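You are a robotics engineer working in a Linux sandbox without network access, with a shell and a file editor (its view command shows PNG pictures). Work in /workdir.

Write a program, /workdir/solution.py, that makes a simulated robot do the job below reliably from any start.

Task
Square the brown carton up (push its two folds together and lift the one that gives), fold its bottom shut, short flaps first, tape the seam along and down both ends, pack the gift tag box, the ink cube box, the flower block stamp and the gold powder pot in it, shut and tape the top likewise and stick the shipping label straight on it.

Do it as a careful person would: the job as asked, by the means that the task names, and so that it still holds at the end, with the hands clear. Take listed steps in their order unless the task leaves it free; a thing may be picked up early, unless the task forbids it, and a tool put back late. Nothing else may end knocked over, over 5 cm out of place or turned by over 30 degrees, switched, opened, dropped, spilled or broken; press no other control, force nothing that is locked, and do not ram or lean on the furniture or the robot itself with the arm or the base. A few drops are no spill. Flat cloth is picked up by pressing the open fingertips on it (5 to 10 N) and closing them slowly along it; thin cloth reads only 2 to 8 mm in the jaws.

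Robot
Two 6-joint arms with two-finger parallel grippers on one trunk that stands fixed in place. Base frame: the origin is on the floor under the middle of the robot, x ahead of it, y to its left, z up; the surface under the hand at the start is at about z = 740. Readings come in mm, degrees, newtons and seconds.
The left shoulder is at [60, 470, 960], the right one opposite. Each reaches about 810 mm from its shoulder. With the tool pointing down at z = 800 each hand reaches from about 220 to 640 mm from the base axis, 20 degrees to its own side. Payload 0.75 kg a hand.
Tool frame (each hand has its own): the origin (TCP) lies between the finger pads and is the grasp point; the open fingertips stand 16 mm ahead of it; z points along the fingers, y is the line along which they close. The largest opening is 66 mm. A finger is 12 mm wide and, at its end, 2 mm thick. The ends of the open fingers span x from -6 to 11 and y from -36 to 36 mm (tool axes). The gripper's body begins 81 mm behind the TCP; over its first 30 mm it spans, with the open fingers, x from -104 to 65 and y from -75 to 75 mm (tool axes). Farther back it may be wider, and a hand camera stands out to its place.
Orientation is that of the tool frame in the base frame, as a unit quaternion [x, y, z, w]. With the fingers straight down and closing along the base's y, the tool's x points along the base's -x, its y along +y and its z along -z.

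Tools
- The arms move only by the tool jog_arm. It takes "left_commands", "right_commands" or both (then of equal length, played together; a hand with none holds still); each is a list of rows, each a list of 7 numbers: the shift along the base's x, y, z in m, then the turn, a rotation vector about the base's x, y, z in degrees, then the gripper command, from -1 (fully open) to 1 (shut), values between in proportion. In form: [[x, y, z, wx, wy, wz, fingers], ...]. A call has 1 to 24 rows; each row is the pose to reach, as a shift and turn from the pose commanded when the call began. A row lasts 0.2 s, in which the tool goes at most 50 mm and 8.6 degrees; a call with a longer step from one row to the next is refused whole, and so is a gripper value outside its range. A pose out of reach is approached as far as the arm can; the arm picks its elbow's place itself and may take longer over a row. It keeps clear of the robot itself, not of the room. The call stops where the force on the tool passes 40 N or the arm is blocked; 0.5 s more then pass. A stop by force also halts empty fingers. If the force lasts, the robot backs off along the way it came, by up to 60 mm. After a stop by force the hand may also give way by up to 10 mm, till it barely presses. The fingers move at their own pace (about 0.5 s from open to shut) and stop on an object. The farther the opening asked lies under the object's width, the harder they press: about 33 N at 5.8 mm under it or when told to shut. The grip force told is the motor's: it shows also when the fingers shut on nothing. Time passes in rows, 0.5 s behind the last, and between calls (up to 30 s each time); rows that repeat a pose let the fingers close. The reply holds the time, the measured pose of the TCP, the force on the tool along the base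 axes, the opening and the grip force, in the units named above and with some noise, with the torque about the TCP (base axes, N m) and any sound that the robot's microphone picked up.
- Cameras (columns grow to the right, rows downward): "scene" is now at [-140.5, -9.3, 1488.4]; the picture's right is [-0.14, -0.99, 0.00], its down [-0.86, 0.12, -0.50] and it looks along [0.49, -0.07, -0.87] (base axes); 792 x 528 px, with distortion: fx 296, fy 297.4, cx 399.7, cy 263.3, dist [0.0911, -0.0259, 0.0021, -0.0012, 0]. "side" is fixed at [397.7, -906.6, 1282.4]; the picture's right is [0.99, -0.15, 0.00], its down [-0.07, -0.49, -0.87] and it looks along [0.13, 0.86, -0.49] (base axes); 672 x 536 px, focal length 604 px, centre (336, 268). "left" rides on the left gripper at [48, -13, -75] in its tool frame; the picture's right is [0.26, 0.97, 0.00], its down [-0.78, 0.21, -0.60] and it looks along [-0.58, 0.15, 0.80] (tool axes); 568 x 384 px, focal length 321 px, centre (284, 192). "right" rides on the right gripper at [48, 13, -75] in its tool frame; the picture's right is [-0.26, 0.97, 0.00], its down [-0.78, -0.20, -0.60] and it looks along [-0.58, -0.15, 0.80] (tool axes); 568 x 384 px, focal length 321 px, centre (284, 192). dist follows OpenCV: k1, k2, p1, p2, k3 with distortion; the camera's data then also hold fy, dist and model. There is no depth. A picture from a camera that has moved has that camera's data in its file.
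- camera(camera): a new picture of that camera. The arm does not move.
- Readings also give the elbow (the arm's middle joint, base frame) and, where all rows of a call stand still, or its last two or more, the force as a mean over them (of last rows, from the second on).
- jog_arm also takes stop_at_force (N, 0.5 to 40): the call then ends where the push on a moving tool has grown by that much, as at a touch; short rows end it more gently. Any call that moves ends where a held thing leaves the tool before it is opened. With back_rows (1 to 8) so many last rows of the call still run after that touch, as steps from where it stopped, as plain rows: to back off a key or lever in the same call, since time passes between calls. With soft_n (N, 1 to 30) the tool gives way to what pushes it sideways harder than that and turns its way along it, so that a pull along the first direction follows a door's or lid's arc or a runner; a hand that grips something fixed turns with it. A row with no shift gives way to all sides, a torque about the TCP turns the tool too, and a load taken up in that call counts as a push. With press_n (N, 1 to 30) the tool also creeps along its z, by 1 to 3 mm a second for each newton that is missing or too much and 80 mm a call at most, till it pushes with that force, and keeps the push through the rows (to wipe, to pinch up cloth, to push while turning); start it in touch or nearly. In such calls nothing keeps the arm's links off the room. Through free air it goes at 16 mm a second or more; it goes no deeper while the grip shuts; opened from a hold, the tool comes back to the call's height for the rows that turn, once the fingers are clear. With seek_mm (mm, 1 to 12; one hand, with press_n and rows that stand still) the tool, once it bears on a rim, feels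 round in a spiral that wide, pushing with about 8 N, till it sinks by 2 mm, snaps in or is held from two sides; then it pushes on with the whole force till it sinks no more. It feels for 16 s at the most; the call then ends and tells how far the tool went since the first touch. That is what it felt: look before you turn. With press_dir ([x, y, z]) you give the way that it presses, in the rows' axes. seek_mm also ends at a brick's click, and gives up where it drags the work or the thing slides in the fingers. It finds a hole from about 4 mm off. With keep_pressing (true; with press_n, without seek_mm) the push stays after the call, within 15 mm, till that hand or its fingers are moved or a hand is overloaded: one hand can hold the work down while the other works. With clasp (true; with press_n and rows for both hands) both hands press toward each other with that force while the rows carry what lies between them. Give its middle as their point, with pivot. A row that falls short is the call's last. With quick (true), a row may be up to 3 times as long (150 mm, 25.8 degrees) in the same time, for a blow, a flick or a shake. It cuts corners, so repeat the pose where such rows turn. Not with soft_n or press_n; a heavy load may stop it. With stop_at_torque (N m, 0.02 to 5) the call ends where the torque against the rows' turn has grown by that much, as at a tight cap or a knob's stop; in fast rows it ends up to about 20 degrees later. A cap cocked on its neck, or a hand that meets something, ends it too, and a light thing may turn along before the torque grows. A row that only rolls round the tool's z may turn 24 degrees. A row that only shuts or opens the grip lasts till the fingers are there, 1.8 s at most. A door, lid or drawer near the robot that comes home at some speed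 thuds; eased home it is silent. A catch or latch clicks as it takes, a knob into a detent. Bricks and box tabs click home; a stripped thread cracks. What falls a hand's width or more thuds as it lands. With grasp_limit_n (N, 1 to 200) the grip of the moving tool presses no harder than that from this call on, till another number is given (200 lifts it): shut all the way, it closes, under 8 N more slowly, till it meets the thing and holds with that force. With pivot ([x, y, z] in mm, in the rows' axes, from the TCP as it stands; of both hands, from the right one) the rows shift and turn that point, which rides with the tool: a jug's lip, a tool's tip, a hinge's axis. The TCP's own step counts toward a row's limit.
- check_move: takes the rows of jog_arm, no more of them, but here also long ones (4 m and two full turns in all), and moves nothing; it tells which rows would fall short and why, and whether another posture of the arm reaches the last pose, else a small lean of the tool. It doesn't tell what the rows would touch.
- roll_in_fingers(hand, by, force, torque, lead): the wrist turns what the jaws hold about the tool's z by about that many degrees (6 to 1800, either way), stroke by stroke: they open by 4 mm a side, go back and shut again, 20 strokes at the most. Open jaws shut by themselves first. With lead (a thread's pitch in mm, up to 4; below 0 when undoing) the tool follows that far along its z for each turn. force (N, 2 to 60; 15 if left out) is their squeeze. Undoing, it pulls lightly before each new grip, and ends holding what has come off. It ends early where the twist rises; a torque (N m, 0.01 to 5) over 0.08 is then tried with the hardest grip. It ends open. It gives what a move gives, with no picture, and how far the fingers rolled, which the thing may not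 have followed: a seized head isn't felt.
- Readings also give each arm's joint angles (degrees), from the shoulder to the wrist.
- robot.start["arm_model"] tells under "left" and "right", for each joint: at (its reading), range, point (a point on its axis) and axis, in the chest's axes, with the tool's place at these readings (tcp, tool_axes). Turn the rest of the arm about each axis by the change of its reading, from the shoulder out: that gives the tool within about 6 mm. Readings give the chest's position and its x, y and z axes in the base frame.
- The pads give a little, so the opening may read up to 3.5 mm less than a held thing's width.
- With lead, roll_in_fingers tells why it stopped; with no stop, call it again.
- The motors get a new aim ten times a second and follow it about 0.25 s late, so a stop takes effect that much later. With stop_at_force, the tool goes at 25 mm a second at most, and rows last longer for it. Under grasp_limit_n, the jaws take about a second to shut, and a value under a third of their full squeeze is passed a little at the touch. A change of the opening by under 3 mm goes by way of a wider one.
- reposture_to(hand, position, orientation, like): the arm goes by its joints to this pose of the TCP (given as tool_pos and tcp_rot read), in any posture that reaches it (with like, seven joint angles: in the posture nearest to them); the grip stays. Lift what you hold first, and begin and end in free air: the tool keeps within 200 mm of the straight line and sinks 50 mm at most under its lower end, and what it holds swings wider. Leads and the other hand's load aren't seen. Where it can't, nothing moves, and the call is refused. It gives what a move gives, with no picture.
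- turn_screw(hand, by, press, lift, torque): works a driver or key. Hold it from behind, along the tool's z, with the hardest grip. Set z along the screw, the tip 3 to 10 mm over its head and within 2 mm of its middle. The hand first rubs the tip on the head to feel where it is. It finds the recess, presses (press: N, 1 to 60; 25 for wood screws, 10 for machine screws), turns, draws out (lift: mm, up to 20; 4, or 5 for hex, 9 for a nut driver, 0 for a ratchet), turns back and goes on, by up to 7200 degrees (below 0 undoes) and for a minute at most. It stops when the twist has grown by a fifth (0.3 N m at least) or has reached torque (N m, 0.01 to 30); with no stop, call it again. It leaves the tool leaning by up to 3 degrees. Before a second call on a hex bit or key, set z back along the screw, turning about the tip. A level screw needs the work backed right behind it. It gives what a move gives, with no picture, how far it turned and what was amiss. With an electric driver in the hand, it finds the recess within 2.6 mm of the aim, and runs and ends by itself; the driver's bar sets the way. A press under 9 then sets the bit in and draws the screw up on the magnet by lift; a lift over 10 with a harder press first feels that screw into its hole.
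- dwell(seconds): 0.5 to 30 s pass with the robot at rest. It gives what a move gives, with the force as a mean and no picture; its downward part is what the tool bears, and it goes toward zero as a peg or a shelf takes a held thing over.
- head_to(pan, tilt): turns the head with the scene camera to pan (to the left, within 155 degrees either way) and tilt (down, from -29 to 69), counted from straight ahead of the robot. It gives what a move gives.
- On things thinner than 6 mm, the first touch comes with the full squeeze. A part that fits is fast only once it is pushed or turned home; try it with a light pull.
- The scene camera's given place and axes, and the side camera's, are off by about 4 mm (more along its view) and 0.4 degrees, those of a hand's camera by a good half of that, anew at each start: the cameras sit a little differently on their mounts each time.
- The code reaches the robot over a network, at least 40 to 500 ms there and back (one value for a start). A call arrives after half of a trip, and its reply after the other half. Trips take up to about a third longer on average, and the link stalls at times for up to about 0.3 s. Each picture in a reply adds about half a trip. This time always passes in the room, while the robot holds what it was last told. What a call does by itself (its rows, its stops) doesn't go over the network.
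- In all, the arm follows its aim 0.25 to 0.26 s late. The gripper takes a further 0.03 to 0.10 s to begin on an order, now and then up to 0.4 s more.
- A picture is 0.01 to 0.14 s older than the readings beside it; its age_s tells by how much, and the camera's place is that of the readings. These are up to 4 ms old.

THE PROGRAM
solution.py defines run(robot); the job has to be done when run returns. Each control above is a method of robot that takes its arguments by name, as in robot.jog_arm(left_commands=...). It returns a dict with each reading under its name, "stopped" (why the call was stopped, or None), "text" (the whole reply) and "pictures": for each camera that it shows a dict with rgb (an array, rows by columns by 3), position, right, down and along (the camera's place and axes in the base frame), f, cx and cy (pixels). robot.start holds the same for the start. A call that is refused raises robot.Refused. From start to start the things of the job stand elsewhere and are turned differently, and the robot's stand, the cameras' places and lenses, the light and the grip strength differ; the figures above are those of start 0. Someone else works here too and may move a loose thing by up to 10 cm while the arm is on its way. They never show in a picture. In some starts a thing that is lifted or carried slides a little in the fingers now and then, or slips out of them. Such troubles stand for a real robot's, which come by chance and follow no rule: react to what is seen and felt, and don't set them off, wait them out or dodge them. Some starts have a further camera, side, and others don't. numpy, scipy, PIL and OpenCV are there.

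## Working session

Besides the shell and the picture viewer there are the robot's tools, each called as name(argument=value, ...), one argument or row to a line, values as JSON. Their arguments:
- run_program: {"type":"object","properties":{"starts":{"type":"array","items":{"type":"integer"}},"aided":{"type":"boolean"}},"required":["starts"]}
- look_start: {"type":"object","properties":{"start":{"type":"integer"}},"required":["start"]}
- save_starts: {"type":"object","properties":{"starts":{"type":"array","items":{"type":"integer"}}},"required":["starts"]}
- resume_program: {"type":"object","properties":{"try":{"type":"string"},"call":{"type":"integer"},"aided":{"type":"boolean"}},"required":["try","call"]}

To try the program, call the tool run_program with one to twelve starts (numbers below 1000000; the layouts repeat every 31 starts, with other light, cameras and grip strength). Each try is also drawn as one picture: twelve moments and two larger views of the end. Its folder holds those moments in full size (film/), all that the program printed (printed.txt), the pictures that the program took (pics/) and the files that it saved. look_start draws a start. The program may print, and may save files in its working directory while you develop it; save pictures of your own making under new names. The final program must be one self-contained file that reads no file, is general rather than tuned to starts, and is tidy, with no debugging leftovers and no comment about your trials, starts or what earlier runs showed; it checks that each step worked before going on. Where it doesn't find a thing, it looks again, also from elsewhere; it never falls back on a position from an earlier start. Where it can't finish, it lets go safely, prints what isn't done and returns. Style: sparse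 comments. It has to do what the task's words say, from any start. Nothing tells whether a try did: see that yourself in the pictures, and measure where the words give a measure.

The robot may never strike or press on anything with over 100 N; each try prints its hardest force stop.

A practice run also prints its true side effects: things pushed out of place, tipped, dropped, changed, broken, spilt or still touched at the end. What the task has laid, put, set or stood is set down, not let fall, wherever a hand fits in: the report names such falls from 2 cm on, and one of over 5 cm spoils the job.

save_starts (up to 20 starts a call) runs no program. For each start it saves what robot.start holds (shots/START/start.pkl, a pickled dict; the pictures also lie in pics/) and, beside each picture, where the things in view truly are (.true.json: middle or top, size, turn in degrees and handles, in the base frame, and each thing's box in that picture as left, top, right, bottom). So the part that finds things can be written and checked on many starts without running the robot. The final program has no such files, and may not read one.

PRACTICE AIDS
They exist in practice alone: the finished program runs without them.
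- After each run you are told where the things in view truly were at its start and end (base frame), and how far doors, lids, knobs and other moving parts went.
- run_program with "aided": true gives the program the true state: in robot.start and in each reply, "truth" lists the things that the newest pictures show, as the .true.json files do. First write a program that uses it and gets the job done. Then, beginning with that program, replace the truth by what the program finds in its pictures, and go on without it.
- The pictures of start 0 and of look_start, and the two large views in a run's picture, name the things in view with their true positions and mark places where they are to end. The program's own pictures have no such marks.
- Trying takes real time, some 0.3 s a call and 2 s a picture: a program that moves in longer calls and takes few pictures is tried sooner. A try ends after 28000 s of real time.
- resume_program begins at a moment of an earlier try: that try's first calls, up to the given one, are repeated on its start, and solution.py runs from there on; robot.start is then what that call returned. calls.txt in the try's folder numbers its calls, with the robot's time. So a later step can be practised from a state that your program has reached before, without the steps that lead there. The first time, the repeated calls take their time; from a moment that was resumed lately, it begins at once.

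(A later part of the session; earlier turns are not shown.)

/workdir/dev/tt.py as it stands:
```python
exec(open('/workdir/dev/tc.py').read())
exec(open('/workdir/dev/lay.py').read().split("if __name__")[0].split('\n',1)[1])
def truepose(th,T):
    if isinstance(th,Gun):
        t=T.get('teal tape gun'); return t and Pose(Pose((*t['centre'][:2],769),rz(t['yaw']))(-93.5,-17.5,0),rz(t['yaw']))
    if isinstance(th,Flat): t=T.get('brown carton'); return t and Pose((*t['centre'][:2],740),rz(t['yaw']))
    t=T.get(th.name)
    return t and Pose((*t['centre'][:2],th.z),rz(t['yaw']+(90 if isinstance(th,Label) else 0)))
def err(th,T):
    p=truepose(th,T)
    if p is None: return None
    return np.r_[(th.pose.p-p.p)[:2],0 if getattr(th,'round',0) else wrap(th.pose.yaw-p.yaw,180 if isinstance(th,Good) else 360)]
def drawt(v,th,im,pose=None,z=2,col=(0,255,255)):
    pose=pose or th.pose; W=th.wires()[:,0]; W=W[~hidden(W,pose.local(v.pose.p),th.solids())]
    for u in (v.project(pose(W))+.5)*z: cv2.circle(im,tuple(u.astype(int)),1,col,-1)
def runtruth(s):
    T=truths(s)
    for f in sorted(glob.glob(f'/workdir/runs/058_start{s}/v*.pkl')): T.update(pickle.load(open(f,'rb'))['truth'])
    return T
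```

```bash
cd /workdir; cat src/a_core.py src/c_space.py
```

```text
import contextlib
import copy
import itertools

import cv2
import numpy as np
from scipy.spatial.distance import cdist
from scipy.spatial.transform import Rotation

TABLE = 740.0
HANDS = ("left", "right")
SIDE = {"left": -1, "right": 1}
OPEN, SHUT = -1.0, 1.0
EX, EY, EZ = np.eye(3)


class Failed(Exception):
    """A step could not be done."""


class Stopped(Failed):
    """The robot ended a move by itself."""


def require(ok, complaint):
    if not ok:
        raise Failed(complaint)


# ---------------------------------------------------------------- geometry

def vec(*v):
    return np.array(v, float)


def unit(v):
    return np.asarray(v, float) / np.linalg.norm(v)


def wrap(a, period=360.0):
    return (a + period / 2) % period - period / 2


def cos(a):
    return np.cos(np.radians(a))


def sin(a):
    return np.sin(np.radians(a))


def heading(v):
    return np.degrees(np.arctan2(v[1], v[0]))


def rx(a):
    c, s = cos(a), sin(a)
    return np.array([[1, 0, 0], [0, c, -s], [0, s, c]])


def ry(a):
    c, s = cos(a), sin(a)
    return np.array([[c, 0, s], [0, 1, 0], [-s, 0, c]])


def rz(a):
    c, s = cos(a), sin(a)
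    return np.array([[c, -s, 0], [s, c, 0], [0, 0, 1]])


def turn(v):
    return cv2.Rodrigues(np.radians(np.asarray(v, float)))[0]


def turn_of(R):
    return Rotation.from_matrix(R).as_rotvec(degrees=True)


def frame(z, y):
    """Tool axes with the fingers along z, closing as nearly as possible along y."""
    z = unit(z)
    y = unit(np.asarray(y, float) - z * np.dot(y, z))
    return np.column_stack([np.cross(y, z), y, z])


FLANGE = np.array([[0, 0, 1.0], [0, 1, 0], [-1, 0, 0]])


def aim(yaw, pitch=90.0, roll=0.0):
    """Tool axes that point towards yaw and down by pitch; at roll 0 the jaws close level."""
    return rz(yaw) @ ry(pitch) @ rx(roll) @ FLANGE


class Pose:
    """A rigid frame."""

    def __init__(self, p, R):
        self.p, self.R = np.asarray(p, float), np.asarray(R, float)

    def __call__(self, *local):
        return np.asarray(local[0] if len(local) == 1 else local, float) @ self.R.T + self.p

    def __matmul__(self, other):
        return Pose(self(other.p), self.R @ other.R)

    def __add__(self, shift):
        return Pose(self.p + shift, self.R)

    def __sub__(self, shift):
        return Pose(self.p - shift, self.R)

    def inv(self):
        return Pose(-self.p @ self.R, self.R.T)

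    def local(self, P):
        return (np.asarray(P, float) - self.p) @ self.R

    def ahead(self, d):
        return Pose(self.p + self.R[:, 2] * d, self.R)

    def turned(self, R, about):
        return Pose(about + R @ (self.p - about), R @ self.R)

    def towards(self, other, t):
        return Pose(self.p + (other.p - self.p) * t, turn(turn_of(other.R @ self.R.T) * t) @ self.R)

    def apart(self, other):
        return np.linalg.norm(other.p - self.p), np.linalg.norm(turn_of(other.R @ self.R.T))

    @property
    def yaw(self):
        return heading(self.R[:, 0])


WORLD = Pose(np.zeros(3), np.eye(3))


def gauss_newton(residual, x, steps=6, robust=None, h=1e-3):
    """Least squares; robust gives a Cauchy scale per residual. Returns x, residuals, covariance."""
    x = np.array(x, float)
    for step in range(steps):
        e = residual(x)
        J = np.stack([(residual(x + d * h) - e) / h for d in np.eye(len(x))], 1)
        w = np.ones(len(e)) if robust is None else 1 / (1 + (e / (robust * (3 if step < steps // 3 else 1))) ** 2)
        H = J.T @ (J * w[:, None]) + 1e-9 * np.eye(len(x))
        x -= np.linalg.solve(H, J.T @ (w * e))
    return x, residual(x), np.linalg.inv(H)


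# ---------------------------------------------------------------- arms

SHOULDER = {"left": vec(60, 470, 960), "right": vec(60, -470, 960)}
UPPER_ARM, FOREARM, HAND = vec(59.55, 0, 300), 300.0, 200.0
Q_LOW, Q_HIGH = vec(-175, -104, 22, -173, -105, -173), vec(175, 70, 178, 173, 126, 173)
SAG = vec(0, 0.16, 0.09, 0.2, 0.4, 0.5)
FLEX = vec(0, 0, 0.02, 0.2, 0.1, 0.1)
FRICTION = vec(0.13, 0.52, 0.5, 0.2, 0.22, 0.3)
LOAD_FRICTION = vec(0, 0.076, 0, 0, 0, 0)
COMPLIANCE = vec(0.34, 0.2, 0.14, 0.7, 0.4, 0.6)
TIP = vec(2.5, 0, 16)
NOTHING = np.zeros(3)


def chain(hand, q):
    """The tool's pose, the joints' axes and a point on each axis."""
    s, base = SIDE[hand], SHOULDER[hand]
    R0 = rz(s * q[0])
    elbow = base + R0 @ ry(q[1]) @ UPPER_ARM
    R2 = R0 @ ry(q[1] + q[2] - 90)
    wrist = elbow + R2[:, 0] * FOREARM
    R3 = R2 @ rx(s * q[3])
    R4 = R3 @ ry(q[4])
    axes = np.array([s * EZ, R0[:, 1], R0[:, 1], s * R2[:, 0], R3[:, 1], s * R4[:, 0]])
    points = np.array([base, base, elbow, wrist, wrist, wrist])
    return Pose(wrist + R4[:, 0] * HAND, R4 @ rx(s * q[5]) @ FLANGE), axes, points


def forward(hand, q):
    return chain(hand, q)[0]


def postures(hand, pose):
    """Both joint solutions for a pose (wrist bent down, bent up); none if it is too far."""
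    s = SIDE[hand]
    w = pose.p - pose.R[:, 2] * HAND - SHOULDER[hand]
    upper, offset = np.linalg.norm(UPPER_ARM), np.degrees(np.arctan2(UPPER_ARM[0], UPPER_ARM[2]))
    c = (w @ w - upper ** 2 - FOREARM ** 2) / (2 * upper * FOREARM)
    if abs(c) > 1:
        return []
    bend = np.degrees(np.arccos(c))
    q1 = heading([w[2], np.hypot(w[0], w[1])]) - heading([upper + FOREARM * c, FOREARM * sin(bend)]) - offset
    q2 = bend + offset
    M = (rz(heading(w)) @ ry(q1 + q2 - 90)).T @ pose.R @ FLANGE.T
    q3, q5 = heading([-M[2, 0], M[1, 0]]), heading([M[0, 2], M[0, 1]])
    q4 = np.degrees(np.arccos(np.clip(M[0, 0], -1, 1)))
    return [vec(s * heading(w), q1, q2, s * wrap(q3 + k), q4 * (-1 if k else 1), s * wrap(q5 + k)) for k in (0, 180)]


def room(q):
    """Degrees left to the nearest joint limit."""
    return min((q - Q_LOW).min(), (Q_HIGH - q).min())


def inverse(hand, pose, near=None):
    found = postures(hand, pose)
    if near is None:
        found = found[:1]
    if not found:
        return None
    q = found[0] if near is None else min(found, key=lambda q: np.abs(q - near).sum())
    return q if room(q) > 0 else None


def weight_torque(hand, q, load=None):
    """Gravity's torque on each joint; load is (kg, point in the tool frame)."""
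    tool, axes, points = chain(hand, q)
    base, elbow, wrist = points[0], points[2], points[3]
    masses = [(0.8, (base + 2 * elbow) / 3, 2), (0.4, 0.6 * elbow + 0.4 * wrist, 3),
              (0.4, 0.2 * elbow + 0.8 * wrist, 4), (0.9, tool(0, 0, -110), 6), (0.15, tool(-80, 0, -100), 6)]
    if load:
        masses.append((load[0], tool(load[1]), 6))
    torque = np.zeros(6)
    for kg, place, joints in masses:
        d = place - points[:joints]
        torque[:joints] += kg * 0.00981 * (d[:, 0] * axes[:joints, 1] - d[:, 1] * axes[:joints, 0])
    return torque


class Arm:
    """One arm's calibration, and the commands that make up for its sag and friction."""

    def __init__(self, hand, reading):
        self.hand = hand
        self.offset = np.zeros(6)
        self.base = self.mount = WORLD
        self.load = self.cargo = self.held = self.hold = None
        self.grip, self.push, self.contact = OPEN, NOTHING, TIP
        self.pinching = self.adrift = False
        self.way = np.zeros(6)
        self.trim = np.zeros(6)
        self.update(reading)
        self.command = self.read
        self.goal = self.q

    def update(self, reading):
        h = self.hand
        self.read = Pose(reading[h + "_tool_pos"], Rotation.from_quat(reading[h + "_tcp_rot"]).as_matrix())
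        self.q_read = np.array(reading[h + "_joint angles"], float)[[0, 1, 3, 4, 5, 6]]
        self.width = reading[h + "_gripper_width"]
        self.force = np.array(reading[h + "_contact_force"], float)

    @property
    def q(self):
        return self.q_read + self.offset + FLEX * weight_torque(self.hand, self.q_read, self.load)

    @property
    def pose(self):
        """Where the tool truly is."""
        fine = forward(self.hand, self.q_read).inv() @ self.read
        return self.place(self.q) @ fine

    @property
    def tip(self):
        return self.pose(TIP)

    @property
    def target(self):
        """Where the tool was last meant to go."""
        return self.place(self.goal)

    def place(self, q):
        return self.base @ forward(self.hand, q)

    def solve(self, pose, near):
        q = inverse(self.hand, self.base.inv() @ pose, near)
        require(q is not None, f"the {self.hand} arm does not reach {np.round(pose.p)}")
        return q

    def motor_angles(self, q, way, push=NOTHING):
        g = weight_torque(self.hand, q, self.load)
        tool, axes, points = chain(self.hand, q)
        effort = (axes * np.cross(tool(self.contact) - points, push)).sum(1) / 1000
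        return (q - self.offset - (SAG + FLEX) * g + way * (FRICTION + LOAD_FRICTION * np.abs(g))
                + COMPLIANCE * effort + self.trim)

    def release(self):
        """Forgets what the hand held, and returns it."""
        thing, self.held, self.cargo, self.load = self.held, None, None, None
        self.contact, self.pinching = TIP, False
        return thing

    def halted(self):
        """After a stop the robot commands about the pose that keeps the arm where it is."""
        self.adrift = True
        self.goal, self.way, self.trim, self.push = self.q, np.zeros(6), np.zeros(6), NOTHING
        self.command = forward(self.hand, self.motor_angles(self.q, self.way))

    def plan(self, track):
        """The command poses and friction directions for a run of (true joint angles, grip, push)."""
        way, before, out = self.way, self.goal, []
        for q, _, push in track:
            way = np.clip(way + (q - before) / 0.08, -1, 1)
            out.append((forward(self.hand, self.motor_angles(q, way, push)), way))
            before = q
        return out


class Rig:
    """The robot in true coordinates."""

    def __init__(self, robot):
        self.robot = robot
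        self.arms = {h: Arm(h, robot.start) for h in HANDS}
        self.head = WORLD
        self.mat = None
        self.things, self.tints, self.heard = {}, {}, ""

    def __getitem__(self, hand):
        return self.arms[hand]

    def call(self, name, **args):
        reply = getattr(self.robot, name)(**args)
        if "left_tool_pos" in reply:
            for arm in self.arms.values():
                arm.update(reply)
        self.heard += "".join(line for line in reply["text"].splitlines() if line.startswith("heard"))
        return reply

    def look(self, name):
        view = View(self.call("camera", camera=name)["pictures"][name], self.tints.get(name))
        view.name, self.tints[name] = name, view.tint
        if name == "scene":
            view.pose = view.pose @ self.head
        else:
            arm = self[name]
            view.on_tool = arm.read.inv() @ view.pose
            view.pose = arm.pose @ view.on_tool @ arm.mount
        return view

    def move(self, *stops, speed=25.0, spin=6.0, hold=1, **options):
        """Straight moves through stops, each {hand: pose or (pose, grip, push)}; mm and degrees a row."""
        hands = [h for h in HANDS if any(h in stop for stop in stops)]
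        tracks = {h: [(self[h].goal, self[h].grip, self[h].push)] for h in hands}
        for stop in stops:
            legs, rows = {}, 1
            for h in hands:
                q, grip, push = tracks[h][-1]
                given = stop[h] if isinstance(stop.get(h), tuple) else (stop.get(h),)
                pose, new_grip, new_push = (given + (None, None))[:3]
                if new_push is None:
                    new_push = push if pose is None else NOTHING
                start = self[h].place(q)
                legs[h] = (start, pose or start, grip if new_grip is None else new_grip, push, new_push)
                far, angle = start.apart(legs[h][1])
                rows = max(rows, far / speed, angle / spin, np.linalg.norm(new_push - push) / 6)
            rows = int(np.ceil(rows - 1e-3))
            for h, (start, end, grip, push, new_push) in legs.items():
                for t in np.arange(1, rows + 1) / rows:
                    q = self[h].solve(start.towards(end, t), tracks[h][-1][0])
                    tracks[h].append((q, grip, push + (new_push - push) * t))
        self.play({h: track[1:] for h, track in tracks.items()}, hold, **options)

    def play(self, tracks, hold, **options):
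        """Sends rows of (true joint angles, grip, push)."""
        plans = {h: self[h].plan(track) for h, track in tracks.items()}
        rows, before = [], {h: self[h].command for h in tracks}
        for i in range(len(next(iter(tracks.values())))):
            steps = [before[h].apart(plans[h][i][0]) for h in tracks]
            parts = int(max(max(far / 49, angle / 8.4) for far, angle in steps)) + 1
            for t in np.arange(1, parts + 1) / parts:
                rows.append({h: (before[h].towards(plans[h][i][0], t), plans[h][i][1], *tracks[h][i]) for h in tracks})
            before = {h: plans[h][i][0] for h in tracks}
        rows += rows[-1:] * hold
        while rows:
            count = 0
            while count < min(24, len(rows)) and all(self[h].command.apart(rows[count][h][0])[1] < 170 for h in tracks):
                count += 1
            batch, rows = rows[:count], rows[count:]
            commands = {}
            for h in tracks:
                origin = self[h].command
                commands[h + "_commands"] = [
                    [*map(float, (row[h][0].p - origin.p) / 1000), *map(float, turn_of(row[h][0].R @ origin.R.T)),
                     float(row[h][3])] for row in batch]
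            reply = self.call("jog_arm", **commands, **options)
            for h in tracks:
                arm = self[h]
                arm.command, arm.way, arm.goal, arm.grip, arm.push = batch[-1][h]
            if reply["stopped"]:
                for arm in self.arms.values():
                    arm.halted()
                raise Stopped(f"a move was stopped: {reply['stopped']}")
            if "out of reach" in reply["text"]:
                for h in tracks:
                    self[h].halted()
                raise Stopped("a move fell short")

    def go(self, hand, *poses, grip=None, push=None, **options):
        self.move(*[{hand: (pose, grip, push)} for pose in poses], **options)

    def jaws(self, hand, grip, rows=3, **options):
        self.move({hand: (None, grip)}, hold=rows, **options)

    def settle(self, *hands, within=2.0, tries=2):
        """In free air, takes out what is left between where the hands are and where they should be."""
        for _ in range(tries):
            off = [h for h in hands if self[h].pose.apart(self[h].target)[0] > within]
            if not off:
                break
            for h in off:
                arm = self[h]
                error = arm.goal - arm.q
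                back = (error * arm.way < 0) & (np.abs(error) > 0.15)
                arm.trim = np.clip(arm.trim + 0.7 * error, -2.5, 2.5)
                arm.way = np.where(back, 0.7 * np.sign(error), arm.way)
            self.play({h: [(self[h].goal, self[h].grip, NOTHING)] for h in off}, 1)

    def swing(self, hand, pose, near=None):
        """Goes by the joints, in free air."""
        arm = self[hand]
        q = arm.solve(pose, near)
        arm.trim, arm.push = np.zeros(6), NOTHING
        way = np.clip(q - arm.q, -1, 1)
        motors = arm.motor_angles(q, way)
        command = forward(hand, motors)
        reply = self.call("reposture_to", hand=hand, position=list(map(float, command.p)),
                          orientation=list(map(float, Rotation.from_matrix(command.R).as_quat())),
                          like=list(map(float, np.insert(motors, 2, 0))))
        arm.command, arm.goal, arm.way, arm.adrift = command, q, way, False
        if reply["stopped"]:
            arm.halted()
            raise Stopped(f"a move was stopped: {reply['stopped']}")


def opening(mm):
    """The gripper command for an opening."""
    return float(np.clip(1 - mm / 33.0, -1, 1))


def tip_at(p, R, finger=0):
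    """The tool pose that has the middle of the fingertips at p, or the tip of one open finger."""
    return Pose(vec(*p) - R @ (TIP + EY * 34 * finger), R)


# ---------------------------------------------------------------- keeping clear

def block(pose, low, high):
    """A box given by two corners in a frame, as (frame of its middle, half sizes)."""
    low, high = vec(*low), vec(*high)
    return Pose(pose((low + high) / 2), pose.R), np.abs(high - low) / 2


def hand_balls(hand, width, cargo):
    """Balls (x, y, z, radius) in the tool frame that cover the cargo, the fingers and then the hand's body."""
    balls = [] if cargo is None else list(cargo)
    for z in (13, 4, -8, -22, -38, -55, -72):
        radius = min(2.5 + (16 - z) * 0.16, 12)
        spread = min(6 + (16 - z) * 0.3, 27) - radius
        balls += [(1.5 + a * spread, b * (width / 2 + radius - 1), z, radius) for a in (-1, 1) for b in (-1, 1)]
    balls += [(x, y, -97, 16) for x in (-8, 10) for y in np.linspace(-61, 61, 7)]
    s = SIDE[hand]
    balls += [(52, 13 * s, -92, 15), (32, 13 * s, -100, 10), (-10, 0, -135, 29), (-5, 0, -168, 29), (0, 0, -200, 33),
              (-55, 0, -138, 17), (-88, -6, -126, 26), (-88, 6, -126, 26)]
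    return np.array(balls, float)


BODY = 22


def arm_balls(arm, q, local):
    tool, _, points = chain(arm.hand, q)
    forearm = points[3] + np.linspace(0.12, 1, 9)[:, None] * (points[2] - points[3])
    return arm.base(np.r_[tool(local[:, :3]), forearm]), np.r_[local[:, 3], 38, 40, 38, np.full(6, 30.0)]


def obstacles(rig, without):
    """(name, frame, half sizes) of each block of the room and of the things."""
    return [(name, *part) for name, thing in rig.things.items() if name not in without
            for part in (thing if isinstance(thing, list) else thing.blocks())]


class Space:
    """What one arm has to keep clear of; its fingers and cargo may meet what is named in touching."""

    def __init__(self, rig, hand, without=(), touching=(), other=True, width=66, cargo=None):
        self.hand, self.arm = hand, rig[hand]
        self.local = hand_balls(hand, width, self.arm.cargo if cargo is None else cargo)
        self.names, frames, halves = zip(*obstacles(rig, without))
        self.axes, self.middles = np.array([f.R for f in frames]), np.array([f.p @ f.R for f in frames])
        self.halves = np.array(halves)
        self.allowed = np.outer(np.isin(self.names, touching), np.arange(len(self.local) + 9) < len(self.local) - BODY)
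        mate = rig[HANDS[hand == "left"]]
        self.other = arm_balls(mate, mate.q, hand_balls(mate.hand, mate.width, mate.cargo)) if other else None

    def gaps(self, q):
        """The distance to each block and to the other arm."""
        centres, radii = arm_balls(self.arm, q, self.local)
        out = np.abs(centres @ self.axes - self.middles[:, None]) - self.halves[:, None]
        gaps = np.linalg.norm(np.maximum(out, 0), axis=2) + np.minimum(out.max(2), 0) - radii
        gaps = np.where(self.allowed, 999, gaps).min(1)
        if self.other is None:
            return gaps
        return np.r_[gaps, (cdist(centres, self.other[0]) - radii[:, None] - self.other[1]).min()]

    def detour(self, q, other, rng):
        """Random joint angles near q: with the hand drawn back and up, or some joints on their way to other."""
        if rng.random() < 0.4:
            return q + ((other - q) * rng.random(6) + rng.normal(vec(0, -12, -8, 0, 0, 0), 14)) * rng.uniform(0.2, 1)
        pose = forward(self.hand, q)
        shift = (-pose.R[:, 2] * rng.uniform(0, 90) + EZ * rng.uniform(0, 90) + rng.normal(0, 20, 3)
                 + unit(SHOULDER[self.hand] - pose.p) * rng.uniform(0, 70))
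        via = inverse(self.hand, pose + shift * rng.uniform(0.3, 1), q)
        if via is not None and rng.random() < 0.4:
            via[3:] += (other - via)[3:] * rng.random(3)
        return via

    def route(self, start, goal, margin=25.0):
        """Joint angles to pass through; the margin shrinks near ends that are themselves close to something."""
        ends = [(q, self.gaps(q)) for q in (start, goal)]

        def free(a, b):
            way = joint_line(corners(a, b), 14)
            for q in way[np.argsort(-np.arange(len(way)) * 0.618 % 1)]:
                need = np.min([g - 2 + 0.15 * np.abs((q - e) * LEVER).sum() for e, g in ends], axis=0)
                if (self.gaps(q) < np.minimum(need, margin)).any():
                    return False
            return True

        if free(start, goal):
            return [goal]
        rng = np.random.default_rng(0)
        trees = [[[start]], [[goal]]]
        for attempt in range(1500):
            if attempt % 300 == 299:
                margin = max(margin * 0.7, 8)
            side = int(len(trees[0]) > len(trees[1])) if rng.random() < 0.7 else rng.integers(2)
            path = trees[side][rng.integers(len(trees[side]))]
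            via = self.detour(path[-1], (goal, start)[side], rng)
            if via is None or abs(via[4]) < 15 or room(via) < 6 or not free(path[-1], via):
                continue
            trees[side].append(path + [via])
            for mate in sorted(trees[1 - side], key=lambda p: len(p) + rng.random())[:4] + trees[1 - side][-2:]:
                if free(via, mate[-1]):
                    whole = path + [via] + mate[::-1]
                    whole = whole[::-1] if side else whole
                    short = [start]
                    while len(whole) > 1:
                        whole = whole[next(i for i in range(len(whole) - 1, 0, -1)
                                           if i == 1 or free(whole[0], whole[i])):]
                        short.append(whole[0])
                    return short[1:]
        raise Failed(f"no free way for the {self.hand} arm")


LEVER = vec(7, 6, 5, 2, 3, 1)


def corners(a, b):
    """From joint angles a to b; where the wrist passes through straight, the other joints wait."""
    if a[4] * b[4] > 0:
        return [a, b]
    middle = a + (b - a) * a[4] / (a[4] - b[4])
    return [a] + [middle + np.eye(6)[4] * 14 * np.sign(end[4]) for end in (a, b)] + [b]


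def joint_line(way, step):
    out = []
    for a, b in zip(way, way[1:]):
        count = int(max(np.abs((b - a) * LEVER).sum() / step, np.abs(b - a).max() / 8)) + 1
        out += [a + (b - a) * t for t in np.arange(1, count + 1) / count]
    return np.array(out)


def follow(hand, q, poses):
    """The joint angles along straight moves through poses, and the least room to limits and wrist flips."""
    track, least = [q], room(q)
    for a, b in zip(poses, poses[1:]):
        far, angle = a.apart(b)
        count = int(max(far / 20, angle / 8)) + 1
        for t in np.arange(1, count + 1) / count:
            q = inverse(hand, a.towards(b, t), track[-1])
            if q is None:
                return track, -1
            least = min(least, room(q), 35 - np.abs(q - track[-1]).max(), abs(q[4]) + 2)
            track.append(q)
    return track, least


def runs(arm, poses):
    """The ways in which an arm can follow poses."""
    poses = [arm.base.inv() @ pose for pose in poses]
    found = (follow(arm.hand, q, poses) for q in postures(arm.hand, poses[0]))
    return (run for run in found if run[1] > 1)


def posture_for(rig, hand, poses):
    """The posture in which to begin a run of poses, or None; of the roomy ones, the nearest."""
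    rated = [(min(least, 15) - np.abs(track[0] - rig[hand].q).sum() / 50, track[0]) for track, least in runs(rig[hand], poses)]
    return max(rated, key=lambda r: r[0])[1] if rated else None


def travel(rig, hand, *poses, grip=None, margin=25.0):
    """Goes through free air to the first pose, in a posture that suits the poses after it."""
    arm = rig[hand]
    goal = posture_for(rig, hand, poses)
    require(goal is not None, f"the {hand} arm does not reach {np.round(poses[0].p)}")
    grip = arm.grip if grip is None else grip
    route = [arm.goal] + Space(rig, hand, width=max(arm.width, 33 * (1 - grip))).route(arm.goal, goal, margin)
    arm.trim = np.zeros(6)
    way = route[:1] + [q for a, b in zip(route, route[1:]) for q in corners(a, b)[1:]]
    for i, leg in enumerate(list(leg) for _, leg in itertools.groupby(way, lambda q: q[4] > 0)):
        if i:
            rig.swing(hand, arm.place(leg[0]), leg[0])
        rig.play({hand: [(q, grip, NOTHING) for q in joint_line(leg, 55)]}, 1)
    if arm.adrift or np.abs(arm.q - goal).max() > 30:
        rig.swing(hand, poses[0], goal)
    require(arm.pose.apart(poses[0])[0] < 35, f"the {hand} arm did not arrive")


def park(rig, *hands):
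    for hand in hands:
        if rig[hand].target.apart(rest_pose(hand))[0] > 5:
            travel(rig, hand, rest_pose(hand))


# ---------------------------------------------------------------- choosing among ways

def ease(rig, hand, poses, load=None, strain=12.9, clear=12.0, without=("carton",), touching=("table",), **held):
    """How easily an arm runs through poses: 1 with room to spare, below 0 not at all."""
    best, space = -1, None
    for track, least in runs(rig[hand], poses):
        space = space or Space(rig, hand, without, touching, False, **held)
        track = track[::2] + track[-1:]
        gap = min(space.gaps(q).min() for q in track)
        torque = max(abs(weight_torque(hand, q, load)[1]) for q in track)
        best = max(best, min(least / 12, (gap + 3) / (clear + 3), (strain - torque) / 1.2))
        if best >= 1:
            break
    return best


def easiest(rig, hand, way, styles):
    """The rating and the style of the first way that is easy for an arm, else of the easiest."""
    rated = []
    for style in styles:
        rated.append((ease(rig, hand, way(style)), style))
        if rated[-1][0] > 0.7:
            break
    return max(rated, key=lambda pair: pair[0])


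def choose(options, rate, purpose):
    """The first option whose ratings all reach 1, else the one whose worst rating is best."""
    best, chosen = 0, None
    for option in options:
        least = 1
        for rating in rate(option):
            least = min(least, rating)
            if least <= best:
                break
        else:
            best, chosen = least, option
            if best == 1:
                break
    require(chosen is not None, f"there is no room {purpose}")
    return chosen


def spots(x, y, z, yaws, reach=130, step=20):
    """Level frames round a favourite place; the nearer ones and the first yaws come first."""
    offsets = np.arange(-(reach // step), reach // step + 1) * step
    ranked = sorted((np.hypot(a, b) + 2 * abs(yaw - yaws[0]), a, b, yaw) for a in offsets for b in offsets
                    for yaw in yaws if np.hypot(a, b) <= reach)
    return [Pose((x + a, y + b, z), rz(yaw)) for _, a, b, yaw in ranked]


def footprints(rig, *without):
    """Points round the foot of all that stands on the table."""
    return np.concatenate([pose(rectangle(*half[:2], 0, 12)[:, 0])
                           for _, pose, half in obstacles(rig, ("table", "carton") + without)])


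def floor_gap(points, pose, half):
    """How far a level rectangle keeps from the points."""
    out = np.abs(pose.local(points)[..., :2]) - half
    return (np.linalg.norm(np.maximum(out, 0), axis=-1) + np.minimum(out.max(-1), 0)).min(-1)


def overhang(rig, pose, half):
    """How far a level rectangle sticks out over the mat's near rim."""
    return -MAT[0] - rig.mat.local(pose(rectangle(*half, 0)[:, 0]))[:, 0].min()
```

```bash
cd /workdir; cat dev/dry.py; cat dev/d13.py; cat build.py; cat dev/ed.py
```

```text
# dry.py [-v] starts... : perfect robot and perception on the true layouts
import sys,os,re
exec(open('/workdir/dev/tt.py').read())
V='-v' in sys.argv; starts=[int(a) for a in sys.argv[1:] if a.isdigit()] or range(31)
def where():
    f=sys._getframe(2)
    while f:
        if f.f_code.co_filename=='lib' and f.f_code.co_name not in ('move','go','jaws','settle','travel','play','park','roll','press','close_in','put_down'): return f'{f.f_code.co_name}:{f.f_lineno}'
        f=f.f_back
def put(a,q,grip): a.goal=q; a.grip=grip; a.q_read=q-a.offset-FLEX*weight_torque(a.hand,q,a.load); a.read=forward(a.hand,a.q_read); a.width=max(33*(1-grip),2)
NOTE=[]; CNT=[0,0]
def play(self,tracks,hold,**o):
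    w=where(); worst={}; lim={h:(99,99,0,0) for h in tracks}; n=len(next(iter(tracks.values()))); CNT[0]+=(n+hold+23)//24; CNT[1]+=n+hold
    for i in range(n):
        for h in tracks:
            q=tracks[h][i][0]; lim[h]=(min(lim[h][0],room(q)),min(lim[h][1],abs(q[4])),max(lim[h][2],np.abs(q-self[h].goal).max()),max(lim[h][3],abs(weight_torque(h,q,self[h].load)[1]))); put(self[h],q,tracks[h][i][1]); self[h].push=tracks[h][i][2]
        if i%2 and i<n-1: continue
        for h in tracks:
            s=Space(self,h,touching=('carton','table','board')+tuple(PLACES)+(('tape gun',) if 'gun' in w else ('shipping label',) if 'label' in w else ()),width=self[h].width)
            for nm,g in zip(s.names+('arm',),s.gaps(self[h].goal)): worst[h[0],nm]=min(worst.get((h[0],nm),999),g)
    bad=[f'{h}:{nm} {g:.0f}' for (h,nm),g in worst.items() if g<(8 if V else 0)]+[f'{h[0]}:room {l[0]:.0f} q4 {l[1]:.0f} step {l[2]:.0f} T {l[3]:.1f}' for h,l in lim.items() if l[0]<2 or l[2]>30 or l[3]>13]
    if not V: bad=[b for b in bad if 'carton' not in b and not ('arm' in b and 'label' in w)]
    if bad: NOTE.append(f'{w} '+', '.join(bad))
Label.refine=lambda s,v,p,r,w:(p,r>10)
check_hold=lambda rig: None; tape_cover=lambda *a: 1
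Rig.heard=property(lambda s:'rip snap',lambda s,v:None)
Rig.play=play; Rig.call=lambda self,name,**k: {'stopped':None}; Rig.look=lambda s,n: CNT.__setitem__(0,CNT[0]+1)
Thing.find0=Thing.find; Flat.find0=Flat.find; Thing.find=Flat.find=lambda *a,**k: True
def track(rig,*a,**k): CNT[0]+=1; return rig.things['carton']
_req=require
def require(ok,text):
    if 'gripped' not in text and 'slipped' not in text and 'cover' not in text: _req(ok,text)
_choose=choose
def choose(options,rate,purpose):
    t=time.time(); c=_choose(options,rate,purpose); r=list(rate(c)); i=[k for k,o in enumerate(options) if o is c][0]; t=time.time()-t
    if V or min(r)<0.6 or t>8: NOTE.append(f'{purpose} #{i} {np.round(np.minimum(r,1),1).tolist()} {t:.0f}s')
    return c
_route=Space.route
def route(self,a,b,m=25.):
    t=time.time()
    try: r=_route(self,a,b,m)
    except Failed:
        for q in (a,b): g=self.gaps(q); NOTE.append(str((q.round(),[( (self.names+('arm',))[i],round(g[i])) for i in np.argsort(g)[:3]])))
        raise
    if time.time()-t>2: NOTE.append(f'{where()} route {time.time()-t:.0f}s {len(r)}')
    return r
Space.route=route
def why(rig,hand,poses,load=None,without=('carton',),touching=('table',),**held):
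    for q in postures(hand,poses[0]):
        track,least=follow(hand,q,poses); sp=Space(rig,hand,without,touching,False,**held); g=np.array([sp.gaps(q) for q in track]).min(0); T=np.array(track)
        print('   ',hand,'least',round(least),'n',len(track),'minq4',np.abs(T[:,4]).min().round(),'gap',g.min().round(),sp.names[g.argmin()],'torque',round(max(abs(weight_torque(hand,q,load)[1]) for q in track),1),T[0].round(),T[-1].round())
def setup(s):
    st_=pickle.load(open(f'/workdir/shots/{s}/start.pkl','rb')); v=View(st_['pictures']['scene']); T=runtruth(s)
    class R: start=st_; Refused=KeyError
    rig=Rig(R); rig.mat=find_mat(v)
    for h in HANDS: put(rig[h],inverse(h,rest_pose(h)),OPEN)
    rig.things={"table": [block(rig.mat, (-MAT[0] - 35, -1200, -140), (900, 1200, 0))], "room": furniture(rig, v)}
    goods=the_goods()
    for th in [Flat(rig.mat), Gun(), Label()] + goods:
        th.pose=truepose(th,T)
        if th.pose is None and not th.find0([v],rig.mat(20,370 if th in goods else -370,0),360):
            assert isinstance(th,Gun),th.name; th.pose=Pose(rig.mat(-113,-272,29),rz(0)); print('fake gun')
        rig.things[th.name]=th
    rig.things["board"] = [block(Pose(good.pose.p, goods[0].pose.R), (-72, -42, -8), (72, 42, 0)) for good in goods]
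    return rig
Carton.fit=lambda self,*a: (self,1,200)
for s in starts:
    t=time.time(); NOTE.clear(); CNT[:]=0,0; rig=setup(s); F=rig.things['carton'].pose
    for name,step in STEPS[1:int(os.environ.get('N',99))]:
        try: step(rig)
        except Failed as e: NOTE.append(f'FAILED {name}: {e} '+str([f'{f.name}:{f.lineno}' for f in traceback.extract_tb(e.__traceback__)][1:4])); break
    print(s,'mat',rig.mat.p[:2],'F',F.p[:2],round(F.yaw),CNT,f'{time.time()-t:.0f}s'); print(''.join(f'    {n}\n' for n in dict.fromkeys(re.sub(r' \d+s$','',n) for n in NOTE)),end='',flush=True)
exec(open('/workdir/dev/d5.py').read().split('if __name__')[0])
G={g.name:g for g in the_goods()}
box=Carton(Pose((400,30,ON_END),rz(-100))); box.flaps.update({(n,1):-50 for n in SHORT+LONG})
for name,g in G.items():
    out=[]
    for less in (-16,-8,0,8,16):
        B=hand_balls('left',g.size[1]+7,None)[-BODY:]; P=box.pose.inv()@lowering(box,g)[-1]@holding(g,less); C=P(B[:,:3]); gap=99
        for p,h in box.plates().values():
            o=np.abs(p.local(C))-h; gap=min(gap,(np.linalg.norm(np.maximum(o,0),axis=1)+np.minimum(o.max(1),0)-B[:,3]).min())
        out.append(round(gap))
    print(name,out)
    for yaw in (-95,-110):
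      for x in (400,430,460):
        row=[]
        for y in (60,20,-20):
            box2=Carton(Pose((x,y,ON_END),rz(yaw))); row.append(' '.join(f"{max(0,min(9,int(10*ease(rig,'left',[p@holding(g,less) for p in lowering(box2,g)],strain=13.6,clear=0,width=g.size[1]))))}" for less in (-16,-8,0,8,16)))
        print('  ',yaw,x,' | '.join(row))
import sys,glob,json,os
# build.py final | exp [run ckpt]   env: LAST, SIDE
src=''.join(open(f).read() for f in sorted(glob.glob('/workdir/src/*.py')))
if sys.argv[1]=='final': out=src.rstrip()+'\n'
else:
    res=None
    if len(sys.argv)>2:
        d=sorted(glob.glob(f'/workdir/runs/{sys.argv[2]}*'))[0]; res=open(f'{d}/ck_{sys.argv[3]}.json').read(); j=json.loads(res)
        print('try',d.split('/')[-1],'call',j['calls'],'t',j['t'],[l.strip() for l in open(d+'/calls.txt') if l.split()[0]==str(j['calls'])])
    exp=open(f'/workdir/dev/{sys.argv[1]}.py').read()
    if sys.argv[1]!='full': exp=open('/workdir/dev/full.py').read()+exp
    exp=exp.replace('%FIRST%',os.environ.get('FIRST','0')).replace('%LAST%',os.environ.get('LAST','99')).replace('%MAXC%',os.environ.get('MAXC','900')).replace('%SIDE%',os.environ.get('SIDE','1'))
    out=src+f'RESUME={res!r}\n'+open('/workdir/dev/devtools.py').read()+exp
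    out+='''
_run=run
def run(robot):
    try: _run(robot)
    except Exception as e:
        log('CRASH',repr(e),[f'{f.name}:{f.lineno}' for f in traceback.extract_tb(e.__traceback__)][1:])
'''
compile(out,'s','exec'); open('/workdir/solution.py','w').write(out)
def edit(name,*pairs):
    import glob
    p=glob.glob(f'/workdir/src/{name}*')[0] if '/' not in name else name; s=open(p).read()
    for a,b in zip(pairs[::2],pairs[1::2]):
        assert s.count(a)==1,(name,s.count(a),a); s=s.replace(a,b)
    open(p,'w').write(s)
def between(name,start,end,new):
    import glob
    p=glob.glob(f'/workdir/src/{name}*')[0] if '/' not in name else name; s=open(p).read()
    i=s.index(start); j=s.index(end,i) if end else len(s); open(p,'w').write(s[:i]+new+s[j:])
```

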